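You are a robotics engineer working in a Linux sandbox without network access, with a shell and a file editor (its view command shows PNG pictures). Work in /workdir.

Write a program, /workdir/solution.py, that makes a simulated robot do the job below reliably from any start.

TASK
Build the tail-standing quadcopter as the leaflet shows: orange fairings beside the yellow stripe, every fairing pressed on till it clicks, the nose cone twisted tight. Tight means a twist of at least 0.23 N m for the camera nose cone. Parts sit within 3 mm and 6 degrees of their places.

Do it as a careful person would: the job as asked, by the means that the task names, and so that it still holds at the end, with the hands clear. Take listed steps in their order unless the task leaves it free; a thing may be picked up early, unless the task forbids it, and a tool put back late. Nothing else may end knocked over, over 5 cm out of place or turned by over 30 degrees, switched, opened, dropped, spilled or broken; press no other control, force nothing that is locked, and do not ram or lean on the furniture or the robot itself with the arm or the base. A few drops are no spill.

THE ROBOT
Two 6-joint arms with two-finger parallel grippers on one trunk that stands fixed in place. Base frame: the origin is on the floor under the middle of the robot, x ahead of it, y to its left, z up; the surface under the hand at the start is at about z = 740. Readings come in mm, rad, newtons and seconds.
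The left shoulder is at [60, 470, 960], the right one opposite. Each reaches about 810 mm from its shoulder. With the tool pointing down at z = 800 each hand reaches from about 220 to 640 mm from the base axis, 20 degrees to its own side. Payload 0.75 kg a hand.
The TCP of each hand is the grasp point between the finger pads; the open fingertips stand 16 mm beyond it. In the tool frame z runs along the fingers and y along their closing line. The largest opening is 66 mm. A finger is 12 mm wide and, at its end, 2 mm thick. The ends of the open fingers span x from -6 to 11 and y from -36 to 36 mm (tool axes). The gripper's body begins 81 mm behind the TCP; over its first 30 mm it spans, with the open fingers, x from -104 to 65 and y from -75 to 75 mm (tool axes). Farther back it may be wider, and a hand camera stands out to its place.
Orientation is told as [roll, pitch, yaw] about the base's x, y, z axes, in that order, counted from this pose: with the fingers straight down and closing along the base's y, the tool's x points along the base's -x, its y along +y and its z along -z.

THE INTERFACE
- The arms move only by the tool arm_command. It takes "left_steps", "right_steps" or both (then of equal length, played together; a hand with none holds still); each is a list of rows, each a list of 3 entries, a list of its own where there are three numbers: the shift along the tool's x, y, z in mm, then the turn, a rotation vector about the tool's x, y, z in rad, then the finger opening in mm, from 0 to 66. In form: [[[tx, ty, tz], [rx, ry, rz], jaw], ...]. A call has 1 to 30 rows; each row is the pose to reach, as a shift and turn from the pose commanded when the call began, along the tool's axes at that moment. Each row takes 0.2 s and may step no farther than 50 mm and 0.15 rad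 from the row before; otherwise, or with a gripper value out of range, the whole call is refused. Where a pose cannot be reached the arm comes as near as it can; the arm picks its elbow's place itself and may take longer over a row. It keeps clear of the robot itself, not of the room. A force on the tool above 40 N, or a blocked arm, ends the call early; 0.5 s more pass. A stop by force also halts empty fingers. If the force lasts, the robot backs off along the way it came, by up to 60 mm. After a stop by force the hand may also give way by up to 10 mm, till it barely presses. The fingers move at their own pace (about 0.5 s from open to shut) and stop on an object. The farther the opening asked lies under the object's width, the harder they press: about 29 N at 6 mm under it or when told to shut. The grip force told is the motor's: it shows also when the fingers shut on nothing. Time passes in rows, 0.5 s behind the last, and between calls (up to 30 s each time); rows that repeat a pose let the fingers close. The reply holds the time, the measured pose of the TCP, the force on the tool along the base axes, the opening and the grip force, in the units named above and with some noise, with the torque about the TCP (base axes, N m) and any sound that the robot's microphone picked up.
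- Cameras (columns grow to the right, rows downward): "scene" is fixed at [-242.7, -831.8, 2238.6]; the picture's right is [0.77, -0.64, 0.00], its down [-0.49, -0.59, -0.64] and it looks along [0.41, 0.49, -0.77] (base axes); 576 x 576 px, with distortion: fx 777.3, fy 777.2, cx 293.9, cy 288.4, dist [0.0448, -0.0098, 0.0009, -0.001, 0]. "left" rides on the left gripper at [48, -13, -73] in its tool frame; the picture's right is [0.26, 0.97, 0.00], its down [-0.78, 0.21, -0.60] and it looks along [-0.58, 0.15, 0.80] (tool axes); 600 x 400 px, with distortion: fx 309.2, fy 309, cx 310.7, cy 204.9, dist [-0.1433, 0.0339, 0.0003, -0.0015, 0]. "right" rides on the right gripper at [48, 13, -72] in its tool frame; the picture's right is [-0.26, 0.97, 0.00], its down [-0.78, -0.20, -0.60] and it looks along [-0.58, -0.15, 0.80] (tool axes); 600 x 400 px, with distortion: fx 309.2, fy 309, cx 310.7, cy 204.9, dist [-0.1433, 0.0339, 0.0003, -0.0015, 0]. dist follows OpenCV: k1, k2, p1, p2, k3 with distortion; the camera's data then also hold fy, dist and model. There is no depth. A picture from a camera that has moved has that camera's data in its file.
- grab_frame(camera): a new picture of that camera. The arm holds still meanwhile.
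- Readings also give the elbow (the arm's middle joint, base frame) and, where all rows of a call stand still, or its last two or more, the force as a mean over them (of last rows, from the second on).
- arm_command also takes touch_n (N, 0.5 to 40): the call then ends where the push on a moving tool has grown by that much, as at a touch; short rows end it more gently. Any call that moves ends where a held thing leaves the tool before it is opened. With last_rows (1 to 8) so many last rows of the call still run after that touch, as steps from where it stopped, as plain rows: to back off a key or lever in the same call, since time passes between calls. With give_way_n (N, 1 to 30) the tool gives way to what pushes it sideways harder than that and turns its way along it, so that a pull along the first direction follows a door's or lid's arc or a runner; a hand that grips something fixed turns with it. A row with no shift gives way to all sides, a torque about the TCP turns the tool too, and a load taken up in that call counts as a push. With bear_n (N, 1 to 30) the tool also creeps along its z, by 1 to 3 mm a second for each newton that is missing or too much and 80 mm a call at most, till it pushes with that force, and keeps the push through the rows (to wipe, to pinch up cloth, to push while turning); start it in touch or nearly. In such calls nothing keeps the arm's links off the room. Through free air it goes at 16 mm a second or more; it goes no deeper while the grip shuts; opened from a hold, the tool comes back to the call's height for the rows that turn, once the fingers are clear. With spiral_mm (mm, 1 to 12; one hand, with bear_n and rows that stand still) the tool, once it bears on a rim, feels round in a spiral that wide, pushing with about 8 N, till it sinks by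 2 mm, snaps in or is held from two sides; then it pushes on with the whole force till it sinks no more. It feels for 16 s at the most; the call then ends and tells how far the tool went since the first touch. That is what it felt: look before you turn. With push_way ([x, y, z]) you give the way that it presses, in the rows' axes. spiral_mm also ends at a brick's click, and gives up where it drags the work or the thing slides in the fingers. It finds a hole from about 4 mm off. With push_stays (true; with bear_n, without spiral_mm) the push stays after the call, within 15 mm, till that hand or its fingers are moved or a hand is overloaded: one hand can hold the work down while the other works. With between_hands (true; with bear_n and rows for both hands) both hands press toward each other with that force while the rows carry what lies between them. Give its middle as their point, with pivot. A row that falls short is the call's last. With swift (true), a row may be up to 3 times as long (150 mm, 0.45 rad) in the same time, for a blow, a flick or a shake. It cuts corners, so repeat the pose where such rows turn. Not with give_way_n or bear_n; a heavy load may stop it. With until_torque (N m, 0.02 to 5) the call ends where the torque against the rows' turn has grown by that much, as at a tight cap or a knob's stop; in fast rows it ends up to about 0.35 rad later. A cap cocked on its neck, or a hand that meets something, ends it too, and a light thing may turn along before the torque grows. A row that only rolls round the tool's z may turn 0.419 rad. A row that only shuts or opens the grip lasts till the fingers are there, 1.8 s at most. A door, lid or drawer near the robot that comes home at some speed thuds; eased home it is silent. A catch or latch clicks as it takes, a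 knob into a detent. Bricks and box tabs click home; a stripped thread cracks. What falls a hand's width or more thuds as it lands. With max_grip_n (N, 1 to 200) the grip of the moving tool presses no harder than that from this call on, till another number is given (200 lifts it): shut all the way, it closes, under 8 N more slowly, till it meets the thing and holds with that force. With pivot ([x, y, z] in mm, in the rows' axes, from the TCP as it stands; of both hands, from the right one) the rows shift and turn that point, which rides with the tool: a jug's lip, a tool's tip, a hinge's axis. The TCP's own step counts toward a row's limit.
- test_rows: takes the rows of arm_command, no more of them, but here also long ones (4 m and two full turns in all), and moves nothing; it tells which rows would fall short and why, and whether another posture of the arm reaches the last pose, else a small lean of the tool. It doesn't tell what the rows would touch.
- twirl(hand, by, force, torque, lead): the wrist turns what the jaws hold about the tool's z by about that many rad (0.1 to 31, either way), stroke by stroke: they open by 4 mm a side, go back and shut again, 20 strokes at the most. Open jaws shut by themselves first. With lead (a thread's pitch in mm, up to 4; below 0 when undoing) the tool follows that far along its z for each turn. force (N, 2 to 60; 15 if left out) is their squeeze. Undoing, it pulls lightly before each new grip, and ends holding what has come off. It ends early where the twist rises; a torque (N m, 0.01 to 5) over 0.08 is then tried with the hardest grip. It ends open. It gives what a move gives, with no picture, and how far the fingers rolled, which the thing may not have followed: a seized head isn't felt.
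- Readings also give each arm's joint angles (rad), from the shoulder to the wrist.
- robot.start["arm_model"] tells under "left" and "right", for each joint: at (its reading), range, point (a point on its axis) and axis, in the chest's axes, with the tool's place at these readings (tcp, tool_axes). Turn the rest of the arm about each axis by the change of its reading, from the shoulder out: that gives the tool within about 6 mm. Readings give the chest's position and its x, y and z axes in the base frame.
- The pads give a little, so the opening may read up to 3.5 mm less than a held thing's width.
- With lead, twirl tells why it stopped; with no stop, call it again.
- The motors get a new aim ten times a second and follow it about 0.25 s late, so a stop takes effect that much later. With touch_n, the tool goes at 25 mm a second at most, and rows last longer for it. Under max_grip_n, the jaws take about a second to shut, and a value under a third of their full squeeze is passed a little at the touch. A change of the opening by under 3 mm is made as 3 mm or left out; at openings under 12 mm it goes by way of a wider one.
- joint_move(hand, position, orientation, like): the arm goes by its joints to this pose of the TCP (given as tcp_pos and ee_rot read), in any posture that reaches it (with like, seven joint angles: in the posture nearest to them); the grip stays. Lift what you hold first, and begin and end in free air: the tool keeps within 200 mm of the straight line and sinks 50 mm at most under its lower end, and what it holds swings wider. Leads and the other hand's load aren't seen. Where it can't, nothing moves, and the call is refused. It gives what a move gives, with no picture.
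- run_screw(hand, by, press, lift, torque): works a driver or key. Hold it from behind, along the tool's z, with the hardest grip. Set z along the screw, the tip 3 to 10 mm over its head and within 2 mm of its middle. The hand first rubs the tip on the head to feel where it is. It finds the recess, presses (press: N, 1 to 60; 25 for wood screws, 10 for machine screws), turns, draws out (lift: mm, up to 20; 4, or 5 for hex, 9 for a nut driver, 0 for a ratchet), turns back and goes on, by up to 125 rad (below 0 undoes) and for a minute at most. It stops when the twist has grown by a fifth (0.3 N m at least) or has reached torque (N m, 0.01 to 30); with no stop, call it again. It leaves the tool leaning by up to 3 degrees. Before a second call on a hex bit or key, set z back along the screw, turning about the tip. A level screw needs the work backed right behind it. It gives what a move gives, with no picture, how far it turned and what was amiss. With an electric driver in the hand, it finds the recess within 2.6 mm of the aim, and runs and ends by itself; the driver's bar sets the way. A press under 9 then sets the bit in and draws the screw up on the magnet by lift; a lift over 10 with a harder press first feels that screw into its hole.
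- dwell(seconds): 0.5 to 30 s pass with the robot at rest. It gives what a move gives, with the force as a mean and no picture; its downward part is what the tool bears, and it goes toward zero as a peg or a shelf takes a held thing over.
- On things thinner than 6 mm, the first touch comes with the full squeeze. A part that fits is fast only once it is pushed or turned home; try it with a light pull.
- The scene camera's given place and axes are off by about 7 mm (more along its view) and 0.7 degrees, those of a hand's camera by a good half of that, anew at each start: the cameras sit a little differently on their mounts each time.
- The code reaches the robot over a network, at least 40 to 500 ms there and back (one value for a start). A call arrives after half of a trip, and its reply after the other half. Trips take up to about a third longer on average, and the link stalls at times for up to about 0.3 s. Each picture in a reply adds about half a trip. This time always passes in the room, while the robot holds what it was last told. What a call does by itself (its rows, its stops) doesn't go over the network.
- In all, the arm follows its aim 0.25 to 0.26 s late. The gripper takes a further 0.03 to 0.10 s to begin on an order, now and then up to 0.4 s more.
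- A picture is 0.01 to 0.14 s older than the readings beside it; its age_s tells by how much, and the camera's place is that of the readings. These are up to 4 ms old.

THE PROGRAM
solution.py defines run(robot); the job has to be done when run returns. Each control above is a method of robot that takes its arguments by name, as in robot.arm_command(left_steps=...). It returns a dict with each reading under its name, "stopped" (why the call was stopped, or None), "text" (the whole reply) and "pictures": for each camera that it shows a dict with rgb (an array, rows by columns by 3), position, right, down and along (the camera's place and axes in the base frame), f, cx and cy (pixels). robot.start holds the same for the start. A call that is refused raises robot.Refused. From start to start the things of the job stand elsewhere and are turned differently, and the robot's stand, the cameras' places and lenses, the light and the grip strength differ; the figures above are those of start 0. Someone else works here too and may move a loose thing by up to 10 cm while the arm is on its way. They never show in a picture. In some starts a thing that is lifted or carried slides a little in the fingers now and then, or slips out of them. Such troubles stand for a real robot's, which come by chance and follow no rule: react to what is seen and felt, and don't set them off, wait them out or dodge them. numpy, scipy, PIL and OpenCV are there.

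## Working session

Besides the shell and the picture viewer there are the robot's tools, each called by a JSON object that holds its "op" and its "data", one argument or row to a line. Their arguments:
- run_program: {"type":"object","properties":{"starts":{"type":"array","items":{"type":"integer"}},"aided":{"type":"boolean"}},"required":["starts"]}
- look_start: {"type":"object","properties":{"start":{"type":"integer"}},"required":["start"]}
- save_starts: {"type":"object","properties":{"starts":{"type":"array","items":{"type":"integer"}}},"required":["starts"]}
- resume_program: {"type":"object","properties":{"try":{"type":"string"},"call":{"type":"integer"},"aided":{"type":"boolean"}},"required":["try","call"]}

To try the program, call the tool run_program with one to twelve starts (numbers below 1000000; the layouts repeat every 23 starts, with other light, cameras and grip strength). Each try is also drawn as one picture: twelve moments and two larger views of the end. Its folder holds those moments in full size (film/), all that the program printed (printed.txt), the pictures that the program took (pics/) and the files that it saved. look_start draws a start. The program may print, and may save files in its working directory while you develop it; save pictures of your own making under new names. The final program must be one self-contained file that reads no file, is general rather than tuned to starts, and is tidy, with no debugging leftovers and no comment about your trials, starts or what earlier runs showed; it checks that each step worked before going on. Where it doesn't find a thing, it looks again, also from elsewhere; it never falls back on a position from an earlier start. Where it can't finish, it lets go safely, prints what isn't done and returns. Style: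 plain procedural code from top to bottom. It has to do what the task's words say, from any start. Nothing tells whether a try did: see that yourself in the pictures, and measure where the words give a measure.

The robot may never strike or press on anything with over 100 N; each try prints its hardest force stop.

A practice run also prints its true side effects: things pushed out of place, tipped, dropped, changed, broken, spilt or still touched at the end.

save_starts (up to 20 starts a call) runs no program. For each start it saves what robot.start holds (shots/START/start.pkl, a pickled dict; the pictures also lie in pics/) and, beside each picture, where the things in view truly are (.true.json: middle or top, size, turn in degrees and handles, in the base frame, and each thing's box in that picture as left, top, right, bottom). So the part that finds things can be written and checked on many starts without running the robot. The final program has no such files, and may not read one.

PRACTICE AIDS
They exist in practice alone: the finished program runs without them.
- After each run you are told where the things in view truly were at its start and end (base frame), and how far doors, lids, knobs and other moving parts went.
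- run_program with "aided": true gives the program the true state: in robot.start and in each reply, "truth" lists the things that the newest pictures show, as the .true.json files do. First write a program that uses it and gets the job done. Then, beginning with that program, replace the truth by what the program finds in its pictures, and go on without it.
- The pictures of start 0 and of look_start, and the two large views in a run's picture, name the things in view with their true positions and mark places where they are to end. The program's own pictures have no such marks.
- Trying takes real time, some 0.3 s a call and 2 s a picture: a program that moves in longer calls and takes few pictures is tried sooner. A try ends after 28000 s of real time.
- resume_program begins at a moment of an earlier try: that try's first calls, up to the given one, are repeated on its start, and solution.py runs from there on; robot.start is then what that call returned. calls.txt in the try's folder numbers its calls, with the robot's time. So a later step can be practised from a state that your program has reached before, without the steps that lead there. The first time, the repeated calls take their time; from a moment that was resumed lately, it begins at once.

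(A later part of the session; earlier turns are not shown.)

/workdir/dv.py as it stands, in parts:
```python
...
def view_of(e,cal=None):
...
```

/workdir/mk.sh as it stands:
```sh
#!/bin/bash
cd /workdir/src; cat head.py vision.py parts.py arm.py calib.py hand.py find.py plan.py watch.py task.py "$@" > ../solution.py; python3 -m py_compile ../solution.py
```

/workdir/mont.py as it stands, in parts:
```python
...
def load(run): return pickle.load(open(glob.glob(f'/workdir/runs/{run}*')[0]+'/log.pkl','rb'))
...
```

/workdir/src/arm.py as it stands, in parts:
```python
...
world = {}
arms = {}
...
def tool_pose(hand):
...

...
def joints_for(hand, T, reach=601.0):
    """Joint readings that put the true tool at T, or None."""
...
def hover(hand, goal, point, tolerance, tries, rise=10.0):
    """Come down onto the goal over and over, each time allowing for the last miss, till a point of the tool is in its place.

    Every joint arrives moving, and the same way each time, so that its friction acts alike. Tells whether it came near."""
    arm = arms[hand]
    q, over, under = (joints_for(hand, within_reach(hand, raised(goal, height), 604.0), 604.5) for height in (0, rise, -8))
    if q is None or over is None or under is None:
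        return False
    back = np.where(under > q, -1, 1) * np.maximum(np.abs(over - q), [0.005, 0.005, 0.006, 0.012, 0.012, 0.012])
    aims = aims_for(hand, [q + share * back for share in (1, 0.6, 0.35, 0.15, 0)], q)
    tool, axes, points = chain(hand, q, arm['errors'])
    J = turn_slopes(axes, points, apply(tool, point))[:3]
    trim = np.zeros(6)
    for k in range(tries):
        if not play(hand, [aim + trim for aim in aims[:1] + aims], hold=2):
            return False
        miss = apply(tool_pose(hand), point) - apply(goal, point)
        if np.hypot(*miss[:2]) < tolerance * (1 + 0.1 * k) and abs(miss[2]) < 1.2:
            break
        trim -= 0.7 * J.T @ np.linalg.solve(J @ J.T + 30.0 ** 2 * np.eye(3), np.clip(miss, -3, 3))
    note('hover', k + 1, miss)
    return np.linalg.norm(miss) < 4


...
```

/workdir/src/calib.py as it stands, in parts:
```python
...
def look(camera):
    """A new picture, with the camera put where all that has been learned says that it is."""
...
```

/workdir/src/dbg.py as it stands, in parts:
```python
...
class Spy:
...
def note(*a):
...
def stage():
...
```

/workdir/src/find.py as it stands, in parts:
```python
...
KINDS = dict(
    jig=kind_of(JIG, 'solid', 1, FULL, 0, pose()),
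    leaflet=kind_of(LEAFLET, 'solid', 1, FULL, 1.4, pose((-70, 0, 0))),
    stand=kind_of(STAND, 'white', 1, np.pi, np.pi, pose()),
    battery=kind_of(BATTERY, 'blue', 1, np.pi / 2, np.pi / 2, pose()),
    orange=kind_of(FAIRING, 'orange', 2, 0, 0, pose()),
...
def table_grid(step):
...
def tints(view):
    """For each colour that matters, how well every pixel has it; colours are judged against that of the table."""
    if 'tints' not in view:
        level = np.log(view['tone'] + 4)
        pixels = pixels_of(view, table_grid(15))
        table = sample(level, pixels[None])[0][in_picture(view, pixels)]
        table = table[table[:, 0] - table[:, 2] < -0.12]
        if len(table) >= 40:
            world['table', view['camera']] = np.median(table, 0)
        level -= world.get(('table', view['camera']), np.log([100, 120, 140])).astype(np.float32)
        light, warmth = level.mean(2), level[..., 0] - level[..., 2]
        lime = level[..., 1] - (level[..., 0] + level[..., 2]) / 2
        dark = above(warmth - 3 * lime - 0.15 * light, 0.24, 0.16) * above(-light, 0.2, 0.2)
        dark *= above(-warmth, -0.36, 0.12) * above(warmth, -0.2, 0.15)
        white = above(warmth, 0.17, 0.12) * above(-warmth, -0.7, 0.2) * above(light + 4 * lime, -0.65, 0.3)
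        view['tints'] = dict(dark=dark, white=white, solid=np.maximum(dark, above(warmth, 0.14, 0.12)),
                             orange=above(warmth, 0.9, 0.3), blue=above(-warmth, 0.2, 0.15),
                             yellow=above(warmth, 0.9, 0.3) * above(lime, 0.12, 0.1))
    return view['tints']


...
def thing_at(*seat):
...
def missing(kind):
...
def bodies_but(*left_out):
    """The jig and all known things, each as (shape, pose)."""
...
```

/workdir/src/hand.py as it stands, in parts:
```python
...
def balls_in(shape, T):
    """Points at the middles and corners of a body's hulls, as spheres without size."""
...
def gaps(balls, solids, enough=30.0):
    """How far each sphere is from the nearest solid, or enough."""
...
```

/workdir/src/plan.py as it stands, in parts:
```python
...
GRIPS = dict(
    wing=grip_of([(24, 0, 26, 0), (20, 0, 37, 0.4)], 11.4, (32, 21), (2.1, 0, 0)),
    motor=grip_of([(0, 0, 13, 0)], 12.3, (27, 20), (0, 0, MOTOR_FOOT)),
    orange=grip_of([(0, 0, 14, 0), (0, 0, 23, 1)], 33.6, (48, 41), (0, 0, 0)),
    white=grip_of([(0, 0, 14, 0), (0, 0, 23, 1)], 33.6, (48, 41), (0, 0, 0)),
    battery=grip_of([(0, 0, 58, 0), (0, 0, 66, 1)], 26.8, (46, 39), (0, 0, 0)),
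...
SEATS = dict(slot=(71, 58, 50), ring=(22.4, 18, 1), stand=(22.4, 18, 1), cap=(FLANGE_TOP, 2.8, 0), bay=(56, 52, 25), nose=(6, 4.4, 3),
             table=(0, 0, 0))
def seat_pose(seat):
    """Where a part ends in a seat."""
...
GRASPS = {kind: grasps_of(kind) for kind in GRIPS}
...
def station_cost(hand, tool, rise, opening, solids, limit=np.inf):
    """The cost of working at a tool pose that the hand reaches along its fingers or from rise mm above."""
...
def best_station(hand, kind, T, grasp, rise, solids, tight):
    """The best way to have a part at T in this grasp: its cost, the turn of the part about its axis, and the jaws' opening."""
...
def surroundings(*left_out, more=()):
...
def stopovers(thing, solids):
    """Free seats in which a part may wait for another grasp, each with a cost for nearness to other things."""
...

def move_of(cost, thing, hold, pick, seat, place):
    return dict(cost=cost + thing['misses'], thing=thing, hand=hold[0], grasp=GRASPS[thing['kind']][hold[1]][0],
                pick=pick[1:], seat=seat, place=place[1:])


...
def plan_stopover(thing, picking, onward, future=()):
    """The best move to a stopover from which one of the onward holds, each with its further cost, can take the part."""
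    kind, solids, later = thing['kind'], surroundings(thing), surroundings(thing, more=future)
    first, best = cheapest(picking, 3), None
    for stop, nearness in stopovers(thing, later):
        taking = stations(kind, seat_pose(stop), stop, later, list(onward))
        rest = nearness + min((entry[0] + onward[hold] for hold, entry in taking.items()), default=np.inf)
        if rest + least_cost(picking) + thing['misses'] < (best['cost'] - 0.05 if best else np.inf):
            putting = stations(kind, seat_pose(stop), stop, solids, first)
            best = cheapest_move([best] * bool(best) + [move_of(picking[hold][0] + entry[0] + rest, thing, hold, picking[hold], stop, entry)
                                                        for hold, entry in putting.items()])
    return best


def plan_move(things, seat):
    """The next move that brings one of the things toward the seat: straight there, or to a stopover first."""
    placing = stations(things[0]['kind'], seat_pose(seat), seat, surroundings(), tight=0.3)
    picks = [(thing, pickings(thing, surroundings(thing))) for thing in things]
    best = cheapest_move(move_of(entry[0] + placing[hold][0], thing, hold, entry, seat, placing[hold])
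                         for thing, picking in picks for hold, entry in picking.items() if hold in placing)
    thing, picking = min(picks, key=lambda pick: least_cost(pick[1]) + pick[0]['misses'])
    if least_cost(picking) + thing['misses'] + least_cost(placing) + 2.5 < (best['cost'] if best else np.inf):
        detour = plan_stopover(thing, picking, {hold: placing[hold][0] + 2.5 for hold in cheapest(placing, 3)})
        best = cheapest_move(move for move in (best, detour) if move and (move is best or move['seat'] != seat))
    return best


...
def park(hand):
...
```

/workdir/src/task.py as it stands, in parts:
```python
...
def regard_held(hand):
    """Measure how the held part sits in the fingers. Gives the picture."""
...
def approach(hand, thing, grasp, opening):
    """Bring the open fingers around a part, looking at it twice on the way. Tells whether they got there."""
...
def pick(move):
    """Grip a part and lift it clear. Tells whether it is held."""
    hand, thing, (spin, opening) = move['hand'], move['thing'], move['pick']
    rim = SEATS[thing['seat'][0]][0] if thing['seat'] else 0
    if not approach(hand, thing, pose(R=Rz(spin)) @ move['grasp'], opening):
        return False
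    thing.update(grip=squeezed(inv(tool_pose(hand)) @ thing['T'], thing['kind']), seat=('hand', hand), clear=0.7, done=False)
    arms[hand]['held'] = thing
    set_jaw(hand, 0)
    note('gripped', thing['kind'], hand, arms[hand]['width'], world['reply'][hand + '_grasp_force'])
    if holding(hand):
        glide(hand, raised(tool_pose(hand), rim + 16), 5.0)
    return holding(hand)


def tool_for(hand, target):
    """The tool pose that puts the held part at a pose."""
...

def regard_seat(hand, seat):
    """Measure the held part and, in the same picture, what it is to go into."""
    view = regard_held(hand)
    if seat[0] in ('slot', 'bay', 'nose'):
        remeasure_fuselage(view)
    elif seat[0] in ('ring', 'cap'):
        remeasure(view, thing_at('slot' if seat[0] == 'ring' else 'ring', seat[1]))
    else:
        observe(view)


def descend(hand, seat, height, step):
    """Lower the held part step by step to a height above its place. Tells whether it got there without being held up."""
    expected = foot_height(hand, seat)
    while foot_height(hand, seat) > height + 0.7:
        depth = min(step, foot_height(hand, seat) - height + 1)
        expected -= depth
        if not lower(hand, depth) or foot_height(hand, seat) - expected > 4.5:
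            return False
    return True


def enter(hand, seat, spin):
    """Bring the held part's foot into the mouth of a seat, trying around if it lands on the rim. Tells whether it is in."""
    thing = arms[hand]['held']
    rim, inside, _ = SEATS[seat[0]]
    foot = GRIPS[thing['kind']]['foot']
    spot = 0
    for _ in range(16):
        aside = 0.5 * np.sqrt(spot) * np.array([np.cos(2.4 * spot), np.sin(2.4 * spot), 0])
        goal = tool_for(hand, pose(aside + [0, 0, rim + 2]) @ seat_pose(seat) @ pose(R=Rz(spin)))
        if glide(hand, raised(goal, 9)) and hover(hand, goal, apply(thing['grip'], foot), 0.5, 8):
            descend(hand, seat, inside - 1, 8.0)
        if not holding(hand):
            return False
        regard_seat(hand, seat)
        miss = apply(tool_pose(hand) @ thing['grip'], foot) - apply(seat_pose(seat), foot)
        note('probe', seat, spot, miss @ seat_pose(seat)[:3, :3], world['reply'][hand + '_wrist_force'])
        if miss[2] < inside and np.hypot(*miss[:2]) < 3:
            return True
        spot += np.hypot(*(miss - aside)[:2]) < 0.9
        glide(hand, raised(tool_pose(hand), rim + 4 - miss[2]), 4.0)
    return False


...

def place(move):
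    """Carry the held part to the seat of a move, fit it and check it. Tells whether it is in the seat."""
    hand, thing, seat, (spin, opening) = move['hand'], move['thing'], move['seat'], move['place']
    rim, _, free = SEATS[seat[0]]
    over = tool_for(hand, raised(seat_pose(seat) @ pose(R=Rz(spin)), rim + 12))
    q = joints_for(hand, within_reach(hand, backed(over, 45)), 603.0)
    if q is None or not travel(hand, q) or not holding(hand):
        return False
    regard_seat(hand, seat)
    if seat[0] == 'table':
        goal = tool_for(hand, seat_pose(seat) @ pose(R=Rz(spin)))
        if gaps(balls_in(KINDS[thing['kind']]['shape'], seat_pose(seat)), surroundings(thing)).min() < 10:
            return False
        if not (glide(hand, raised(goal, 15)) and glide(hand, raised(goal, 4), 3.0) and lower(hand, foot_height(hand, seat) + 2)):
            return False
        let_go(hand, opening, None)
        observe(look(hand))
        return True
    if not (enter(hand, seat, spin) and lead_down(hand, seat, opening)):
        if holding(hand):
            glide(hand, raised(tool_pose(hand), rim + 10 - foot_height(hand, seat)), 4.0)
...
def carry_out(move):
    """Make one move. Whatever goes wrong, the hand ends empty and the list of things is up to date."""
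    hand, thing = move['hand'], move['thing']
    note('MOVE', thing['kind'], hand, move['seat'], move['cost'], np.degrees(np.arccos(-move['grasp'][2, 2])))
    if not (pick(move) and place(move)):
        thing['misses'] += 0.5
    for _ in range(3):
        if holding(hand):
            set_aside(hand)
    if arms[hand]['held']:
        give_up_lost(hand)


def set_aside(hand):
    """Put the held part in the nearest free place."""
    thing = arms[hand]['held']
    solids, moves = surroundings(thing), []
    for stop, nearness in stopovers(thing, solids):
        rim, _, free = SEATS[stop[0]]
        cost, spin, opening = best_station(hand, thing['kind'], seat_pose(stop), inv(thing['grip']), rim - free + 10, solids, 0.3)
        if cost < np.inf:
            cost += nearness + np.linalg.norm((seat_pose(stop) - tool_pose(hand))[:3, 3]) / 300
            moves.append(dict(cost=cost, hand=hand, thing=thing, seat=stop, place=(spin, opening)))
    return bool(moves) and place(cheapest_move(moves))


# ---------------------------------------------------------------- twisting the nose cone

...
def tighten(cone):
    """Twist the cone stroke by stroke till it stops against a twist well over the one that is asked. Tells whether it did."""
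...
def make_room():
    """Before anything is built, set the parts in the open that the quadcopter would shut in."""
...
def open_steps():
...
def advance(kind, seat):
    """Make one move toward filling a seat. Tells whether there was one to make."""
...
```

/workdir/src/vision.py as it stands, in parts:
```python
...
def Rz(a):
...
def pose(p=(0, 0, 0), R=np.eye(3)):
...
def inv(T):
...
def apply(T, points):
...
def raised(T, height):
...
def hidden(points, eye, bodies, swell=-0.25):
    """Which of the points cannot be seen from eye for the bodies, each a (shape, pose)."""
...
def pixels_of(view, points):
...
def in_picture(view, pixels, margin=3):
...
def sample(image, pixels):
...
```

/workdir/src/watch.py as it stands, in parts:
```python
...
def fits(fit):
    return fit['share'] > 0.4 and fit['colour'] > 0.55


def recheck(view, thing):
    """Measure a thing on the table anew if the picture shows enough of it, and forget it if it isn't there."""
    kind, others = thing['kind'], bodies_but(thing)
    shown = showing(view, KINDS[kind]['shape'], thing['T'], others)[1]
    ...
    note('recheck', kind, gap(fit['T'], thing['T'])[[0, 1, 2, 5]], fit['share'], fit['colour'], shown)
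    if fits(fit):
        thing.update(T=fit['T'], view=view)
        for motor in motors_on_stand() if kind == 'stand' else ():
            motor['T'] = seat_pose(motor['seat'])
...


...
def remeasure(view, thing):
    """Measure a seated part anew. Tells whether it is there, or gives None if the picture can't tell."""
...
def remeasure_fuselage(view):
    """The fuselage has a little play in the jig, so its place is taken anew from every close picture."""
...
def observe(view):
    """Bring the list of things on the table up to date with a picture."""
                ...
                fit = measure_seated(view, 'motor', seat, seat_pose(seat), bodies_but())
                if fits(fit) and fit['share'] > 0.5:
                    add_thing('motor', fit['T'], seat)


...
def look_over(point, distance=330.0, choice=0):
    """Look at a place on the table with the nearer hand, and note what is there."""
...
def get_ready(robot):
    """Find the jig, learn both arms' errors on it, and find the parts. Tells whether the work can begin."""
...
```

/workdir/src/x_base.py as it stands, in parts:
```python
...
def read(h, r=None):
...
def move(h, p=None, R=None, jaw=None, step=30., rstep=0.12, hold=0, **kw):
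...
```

View /workdir/v/a.png

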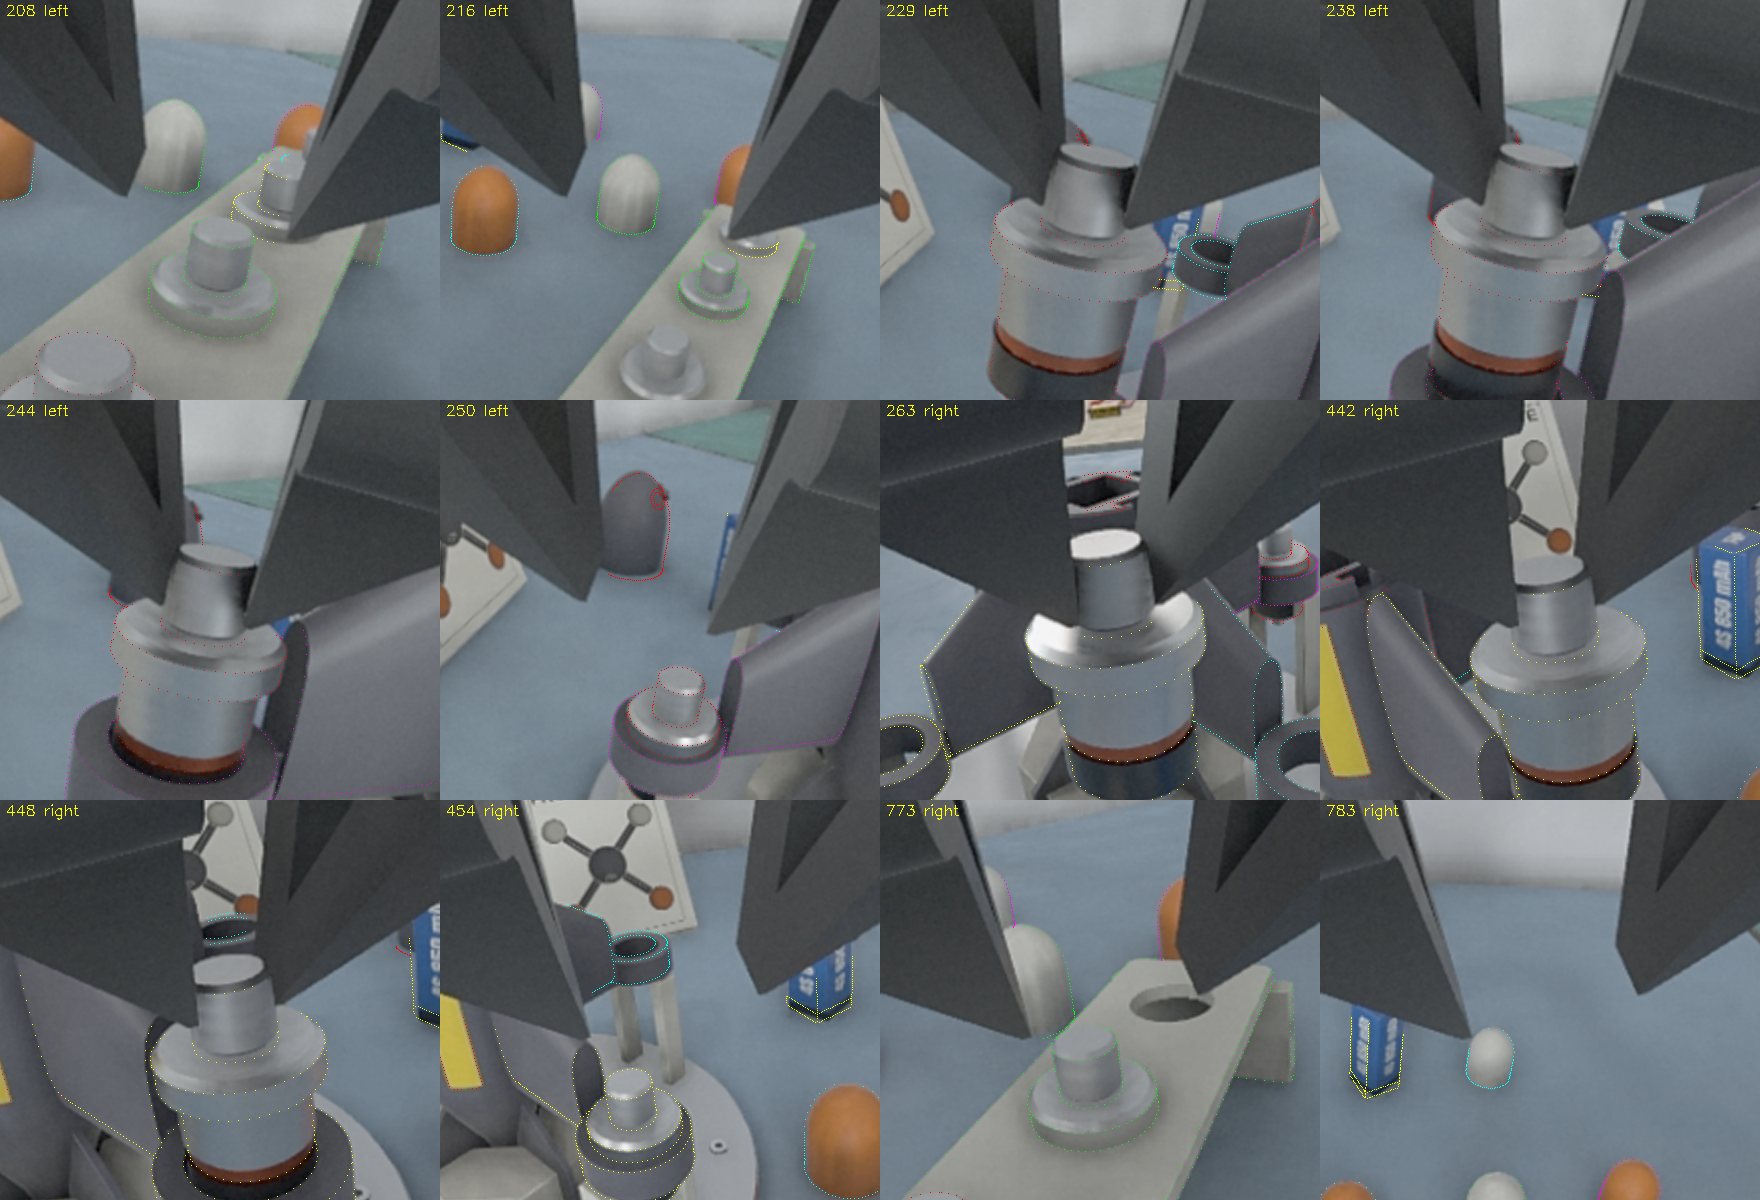

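```bash
cd /workdir && python3 - <<'E'
from dv import *
import json
for run in ('024_start1','024_start4'):
    L=load(run); out={}
    for e in L[::4]:
        v=view_of(e); level=np.log(v['tone']+4); G=table_grid(15); px=pixels_of(v,G); ok=in_picture(v,px)&(apply(inv(v['T']),G)[:,2]>50)
        if 'fuselage' not in world and e['cam']=='scene': continue
        ok[ok]=~hidden(G[ok],v['T'][:3,3],bodies_but(),2.0)
        t=sample(level,px[None])[0][ok]; t=t[t[:,0]-t[:,2]<-0.12]
        if len(t)>5: out.setdefault(e['cam'],[]).append((e['n'],len(t),*np.exp(np.median(t,0)).round()))
    for c,o in out.items(): print(run,c,' '.join('%d:%d(%d,%d,%d)'%x for x in o[:14]))
E
```

```text
024_start1 right 16:379(80,96,110) 24:480(81,96,108) 77:545(81,98,111) 99:506(77,92,105) 193:295(90,108,123) 254:920(78,95,109) 284:257(87,102,115) 328:222(79,93,105) 372:203(87,102,115) 416:202(79,94,106) 448:396(81,98,112) 468:366(82,97,109) 478:278(85,100,112) 489:167(81,94,106)
024_start1 left 33:676(81,98,112) 41:778(81,98,111) 49:696(84,102,116) 58:491(90,109,123) 114:836(81,98,111) 135:844(83,101,114) 158:356(73,89,100) 175:377(73,88,101) 216:828(76,92,105) 229:498(73,89,100) 825:811(81,98,111) 864:750(89,107,121) 872:459(91,111,126) 1187:1404(83,100,113)
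024_start1 scene 788:2343(83,101,113) 1177:2339(83,100,113)
024_start4 right 15:480(88,98,107) 23:532(86,97,108) 79:417(84,95,105) 104:437(76,86,96) 219:279(85,97,107) 351:809(79,90,100) 366:290(80,88,95) 409:140(83,90,98) 453:225(82,89,96) 497:218(90,98,106) 541:232(84,92,100) 571:270(80,91,102) 590:366(88,97,105) 633:158(89,98,106)
024_start4 left 33:624(86,97,108) 42:350(86,97,108) 50:656(85,96,106) 59:430(86,97,108) 119:640(81,91,101) 145:439(89,100,109) 176:370(86,96,107) 193:379(75,85,94) 248:506(82,92,101) 264:466(79,89,99) 276:351(86,96,106) 287:309(90,101,112) 298:358(78,88,98) 328:211(85,96,106)
024_start4 scene 703:2584(79,93,105) 1219:2545(79,93,105)
```

```bash
cd /workdir && python3 - <<'E'
s=open('src/find.py').read()
a=s.index("        pixels = pixels_of(view, table_grid(15))"); b=s.index("        light, warmth = level.mean(2)")
s=s[:a]+"""        points = table_grid(15)
        points = points[in_picture(view, pixels_of(view, points)) & ~hidden(points, view['T'][:3, 3], bodies_but(), 2.0)]
        table = sample(level, pixels_of(view, points)[None])[0] if len(points) else np.zeros((0, 3))
        table = table[table[:, 0] - table[:, 2] < -0.12]
        colours = world.setdefault(('table', view['camera']), [])
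        if len(table) >= (200 if colours else 20):
            colours.append(np.median(table, 0))
        level -= np.median(colours or [np.log([85, 100, 112])], 0).astype(np.float32)
"""+s[b:]
open('src/find.py','w').write(s)

s=open('src/arm.py').read()
s=s.replace("    if q is None or over is None or under is None:\n","    if joints_for(hand, goal, 604.0) is None or over is None or under is None:\n")
open('src/arm.py','w').write(s)

s=open('src/watch.py').read()
s=s.replace("""    return fit['share'] > 0.4 and fit['colour'] > 0.55""","""    return fit['share'] > (0.3 if fit['colour'] > 0.9 else 0.4) and fit['colour'] > 0.55""")
s=s.replace("""    if fits(fit):
        thing.update(T=fit['T'], view=view)
    return fits(fit)""","""    there = fit['share'] > 0.38 and (fits(fit) or fit['share'] > 0.6)
    if there:
        thing.update(T=fit['T'], view=view)
    return there""")
s=s.replace("if fits(fit) and fit['share'] > 0.5:","if fit['share'] > 0.45:")
open('src/watch.py','w').write(s)

s=open('src/task.py').read()
a=s.index("def regard_seat("); b=s.index("def descend(")
s=s[:a]+'''def regard_seat(hand, seat):
    """Measure the held part and, in the same picture, what it is to go into."""
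    view = regard_held(hand)
    if seat[0] in ('slot', 'bay', 'nose'):
        remeasure_fuselage(view)
    elif seat[0] in ('ring', 'cap'):
        remeasure(view, thing_at('slot' if seat[0] == 'ring' else 'ring', seat[1]))
    else:
        observe(view)


def station_for(hand, seat, spin=None):
    """Cost, turn and opening for placing the held part as it now sits in the fingers; a given turn is kept if it will do."""
    thing, (rim, _, free) = arms[hand]['held'], SEATS[seat[0]]
    T, solids, opening = raised(seat_pose(seat), free), surroundings(thing), GRIPS[thing['kind']]['openings'][1]
    if spin is not None and station_cost(hand, tool_for(hand, T @ pose(R=Rz(spin))), rim - free + 6, opening, solids) < 6:
        return 0.0, spin, None
    return best_station(hand, thing['kind'], T, inv(thing['grip']), rim - free + 6, solids, 0.3)


'''+s[b:]
s=s.replace("""def station_for(hand, seat, spin=None):
    \"\"\"Cost, turn and opening for placing the held part as it now sits in the fingers; a given turn is kept if it will do.\"\"\"
    thing, (rim, _, free) = arms[hand]['held'], SEATS[seat[0]]
    T, solids, opening = raised(seat_pose(seat), free), surroundings(thing), GRIPS[thing['kind']]['openings'][1]
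    if spin is not None and station_cost(hand, tool_for(hand, T @ pose(R=Rz(spin))), rim - free + 6, opening, solids) < 6:
        return 0.0, spin, None
    return best_station(hand, thing['kind'], T, inv(thing['grip']), rim - free + 6, solids, 0.3)
""","""def station_for(hand, seat, solids):
    \"\"\"Cost, turn and opening for placing the held part as it now sits in the fingers.\"\"\"
    thing, (rim, _, free) = arms[hand]['held'], SEATS[seat[0]]
    return best_station(hand, thing['kind'], raised(seat_pose(seat), free), inv(thing['grip']), rim - free + 6, solids, 0.3)


def placeable(hand, seat, spin):
    thing, (rim, _, free) = arms[hand]['held'], SEATS[seat[0]]
    tool = tool_for(hand, raised(seat_pose(seat) @ pose(R=Rz(spin)), free))
    return station_cost(hand, tool, rim - free + 3, arms[hand]['width'] + 4, surroundings(thing)) < np.inf
""")
s=s.replace("""    for _ in range(16):
        aside =""","""    for _ in range(10):
        if not placeable(hand, seat, spin):
            note('not placeable')
            return False
        aside =""")
a=s.index("def place(move)"); b=s.index("    over = tool_for(hand, raised(seat_pose(seat) @ pose(R=Rz(spin)), rim + 12))")
s=s[:a]+'''def place(hand, seat):
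    """Carry the held part to a seat, fit it and check it. Tells whether it was let go there."""
    thing, rim = arms[hand]['held'], SEATS[seat[0]][0]
    cost, spin, opening = station_for(hand, seat, surroundings(thing))
    if cost == np.inf:
        note('no station')
        return False
'''+s[b:]
s=s.replace("if not (pick(move) and place(move)):","if not (pick(move) and place(hand, move['seat'])):")
a=s.index("    solids, moves = surroundings(thing), []"); b=s.index("# ---------------------------------------------------------------- twisting")
s=s[:a]+'''    solids = surroundings(thing)
    costs = {stop: station_for(hand, stop, solids)[0] + nearness + np.linalg.norm((seat_pose(stop) - tool_pose(hand))[:3, 3]) / 300
             for stop, nearness in stopovers(thing, solids)}
    return bool(costs) and place(hand, min(costs, key=costs.get))


'''+s[b:]
s=s.replace("""        if gaps(balls_in(KINDS[thing['kind']]['shape'], seat_pose(seat)), surroundings(thing)).min() < 10:
            return False""","""        if gaps(balls_in(KINDS[thing['kind']]['shape'], seat_pose(seat)), surroundings(thing)).min() < 10 or not placeable(hand, seat, spin):
            return False""")
open('src/task.py','w').write(s)
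s=open('src/plan.py').read()
s=s.replace("""def move_of(cost, thing, hold, pick, seat, place):
    return dict(cost=cost + thing['misses'], thing=thing, hand=hold[0], grasp=GRASPS[thing['kind']][hold[1]][0],
                pick=pick[1:], seat=seat, place=place[1:])""","""def move_of(cost, thing, hold, pick, seat):
    grasp = pose(R=Rz(pick[1])) @ GRASPS[thing['kind']][hold[1]][0]
    return dict(cost=cost + thing['misses'], thing=thing, hand=hold[0], grasp=grasp, opening=pick[2], seat=seat)""")
s=s.replace("picking[hold], stop, entry)","picking[hold], stop)").replace("thing, hold, entry, seat, placing[hold])","thing, hold, entry, seat)")
open('src/plan.py','w').write(s)
s=open('src/task.py').read()
s=s.replace("""    hand, thing, (spin, opening) = move['hand'], move['thing'], move['pick']
""","""    hand, thing = move['hand'], move['thing']
""").replace("approach(hand, thing, pose(R=Rz(spin)) @ move['grasp'], opening)","approach(hand, thing, move['grasp'], move['opening'])")
open('src/task.py','w').write(s)
E
cat > src/full.py <<'E'
class Late(Exception): pass
_play = play
def play(*a, **k):
    if world['reply']['clock'] > CAP: raise Late
    return _play(*a, **k)
CAP = 1500
def seek(kinds, near):
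    for stop in [(near, 250.0, 0), None, (near, 250.0, 5)]:
        if not any(missing(kind) for kind in kinds): return True
        if stop: look_over(*stop)
        elif park('left') and park('right'): observe(look('scene'))
def dev_build():
    make_room(); skipped = []
    for _ in range(70):
        todo = [(k, s) for k, s in open_steps() if s not in skipped and (s[0] not in ('ring', 'cap') or thing_at('slot' if s[0] == 'ring' else 'ring', s[1]))]
        if not todo: break
        if not advance(*todo[0]): skipped.append(todo[0][1]); note('SKIP', todo[0])
        stage()
    return skipped, thing_at('nose', 0) and tighten(thing_at('nose', 0))
@guarded
def run(robot):
    try:
        if not get_ready(Spy(robot)): return print('not ready')
        stage()
        print('undone', dev_build())
        park('left'); park('right')
    except Late: print('late', len(open_steps()))
E
./mk.sh dbg.py full.py; grep -n "move\['" src/*.py | cut -c1-140; sed -n '/^def place/,/^def carry_out/p' src/task.py
```

```text
src/plan.py:166:    return min(moves, key=lambda move: move['cost'], default=None)
src/plan.py:192:        best = cheapest_move(move for move in (best, detour) if move and (move is best or move['seat'] != seat))
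src/task.py:125:    hand, thing = move['hand'], move['thing']
src/task.py:127:    if not approach(hand, thing, move['grasp'], move['opening']):
src/task.py:274:    hand, thing = move['hand'], move['thing']
src/task.py:275:    note('MOVE', thing['kind'], hand, move['seat'], move['cost'], np.degrees(np.arccos(-move['grasp'][2, 2])))
src/task.py:276:    if not (pick(move) and place(hand, move['seat'])):
def placeable(hand, seat, spin):
    thing, (rim, _, free) = arms[hand]['held'], SEATS[seat[0]]
    tool = tool_for(hand, raised(seat_pose(seat) @ pose(R=Rz(spin)), free))
    return station_cost(hand, tool, rim - free + 3, arms[hand]['width'] + 4, surroundings(thing)) < np.inf


def descend(hand, seat, height, step):
    """Lower the held part step by step to a height above its place. Tells whether it got there without being held up."""
    expected = foot_height(hand, seat)
    while foot_height(hand, seat) > height + 0.7:
        depth = min(step, foot_height(hand, seat) - height + 1)
        expected -= depth
        if not lower(hand, depth) or foot_height(hand, seat) - expected > 4.5:
            return False
    return True


def enter(hand, seat, spin):
    """Bring the held part's foot into the mouth of a seat, trying around if it lands on the rim. Tells whether it is in."""
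    thing = arms[hand]['held']
    rim, inside, _ = SEATS[seat[0]]
    foot = GRIPS[thing['kind']]['foot']
    spot = 0
    for _ in range(10):
        if not placeable(hand, seat, spin):
            note('not placeable')
            return False
        aside = 0.5 * np.sqrt(spot) * np.array([np.cos(2.4 * spot), np.sin(2.4 * spot), 0])
        goal = tool_for(hand, pose(aside + [0, 0, rim + 2]) @ seat_pose(seat) @ pose(R=Rz(spin)))
        if glide(hand, raised(goal, 9)) and hover(hand, goal, apply(thing['grip'], foot), 0.5, 8):
            descend(hand, seat, inside - 1, 8.0)
        if not holding(hand):
            return False
        regard_seat(hand, seat)
        miss = apply(tool_pose(hand) @ thing['grip'], foot) - apply(seat_pose(seat), foot)
        note('probe', seat, spot, miss @ seat_pose(seat)[:3, :3], world['reply'][hand + '_wrist_force'])
        if miss[2] < inside and np.hypot(*miss[:2]) < 3:
            return True
        spot += np.hypot(*(miss - aside)[:2]) < 0.9
        glide(hand, raised(tool_pose(hand), rim + 4 - miss[2]), 4.0)
    return False


def lead_down(hand, seat, opening):
    """Lead the part on down as far as the fingers have room. Tells whether it may be let go."""
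    solids, start, height = surroundings(arms[hand]['held']), tool_pose(hand), foot_height(hand, seat)
    depth = 0
    while depth < height + 1:
        q = joints_for(hand, raised(start, -depth - 2), 604.0)
        if q is None or crowding(hand, q, opening, solids) > 2.2:
            break
        depth += 2
    descend(hand, seat, min(height - depth, SEATS[seat[0]][2]), 14.0)
    return foot_height(hand, seat) < SEATS[seat[0]][2] + 2.5


def press(hand):
    """Push the held fairing down, ever harder, till it is heard to snap on."""
    base, point = arms[hand]['aim'].copy(), arms[hand]['held']['grip'][:3, 3]
    for force in (8, 14, 19, 24, 28, 32):
        ran = bear(hand, force, point, base)
        snapped = 'snap' in world['heard'] or 'click' in world['heard']
        note('press', force, world['heard'][:30], world['reply'][hand + '_wrist_force'])
        if snapped or not ran:
            break
    if ran:
        bear(hand, 0, point, base)
    return snapped


def place(hand, seat):
    """Carry the held part to a seat, fit it and check it. Tells whether it was let go there."""
    thing, rim = arms[hand]['held'], SEATS[seat[0]][0]
    cost, spin, opening = station_for(hand, seat, surroundings(thing))
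    if cost == np.inf:
        note('no station')
        return False
    over = tool_for(hand, raised(seat_pose(seat) @ pose(R=Rz(spin)), rim + 12))
    q = joints_for(hand, within_reach(hand, backed(over, 45)), 603.0)
    if q is None or not travel(hand, q) or not holding(hand):
        return False
    regard_seat(hand, seat)
    if seat[0] == 'table':
        goal = tool_for(hand, seat_pose(seat) @ pose(R=Rz(spin)))
        if gaps(balls_in(KINDS[thing['kind']]['shape'], seat_pose(seat)), surroundings(thing)).min() < 10 or not placeable(hand, seat, spin):
            return False
        if not (glide(hand, raised(goal, 15)) and glide(hand, raised(goal, 4), 3.0) and lower(hand, foot_height(hand, seat) + 2)):
            return False
        let_go(hand, opening, None)
        observe(look(hand))
        return True
    if not (enter(hand, seat, spin) and lead_down(hand, seat, opening)):
        if holding(hand):
            glide(hand, raised(tool_pose(hand), rim + 10 - foot_height(hand, seat)), 4.0)
        return False
    snapped = seat[0] != 'cap' or press(hand)
    note('release', seat, foot_height(hand, seat))
    let_go(hand, opening, seat)
    thing['T'] = raised(seat_pose(seat) @ pose(R=Rz(spin)), 3 * (seat[0] == 'nose'))
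    if not inspect(hand, thing, look(hand)):
        forget(thing)
    thing['done'] = snapped and (thing['T'] - seat_pose(seat))[2, 3] < (4.5 if seat[0] == 'nose' else 2)
    return True


def carry_out(move):
```

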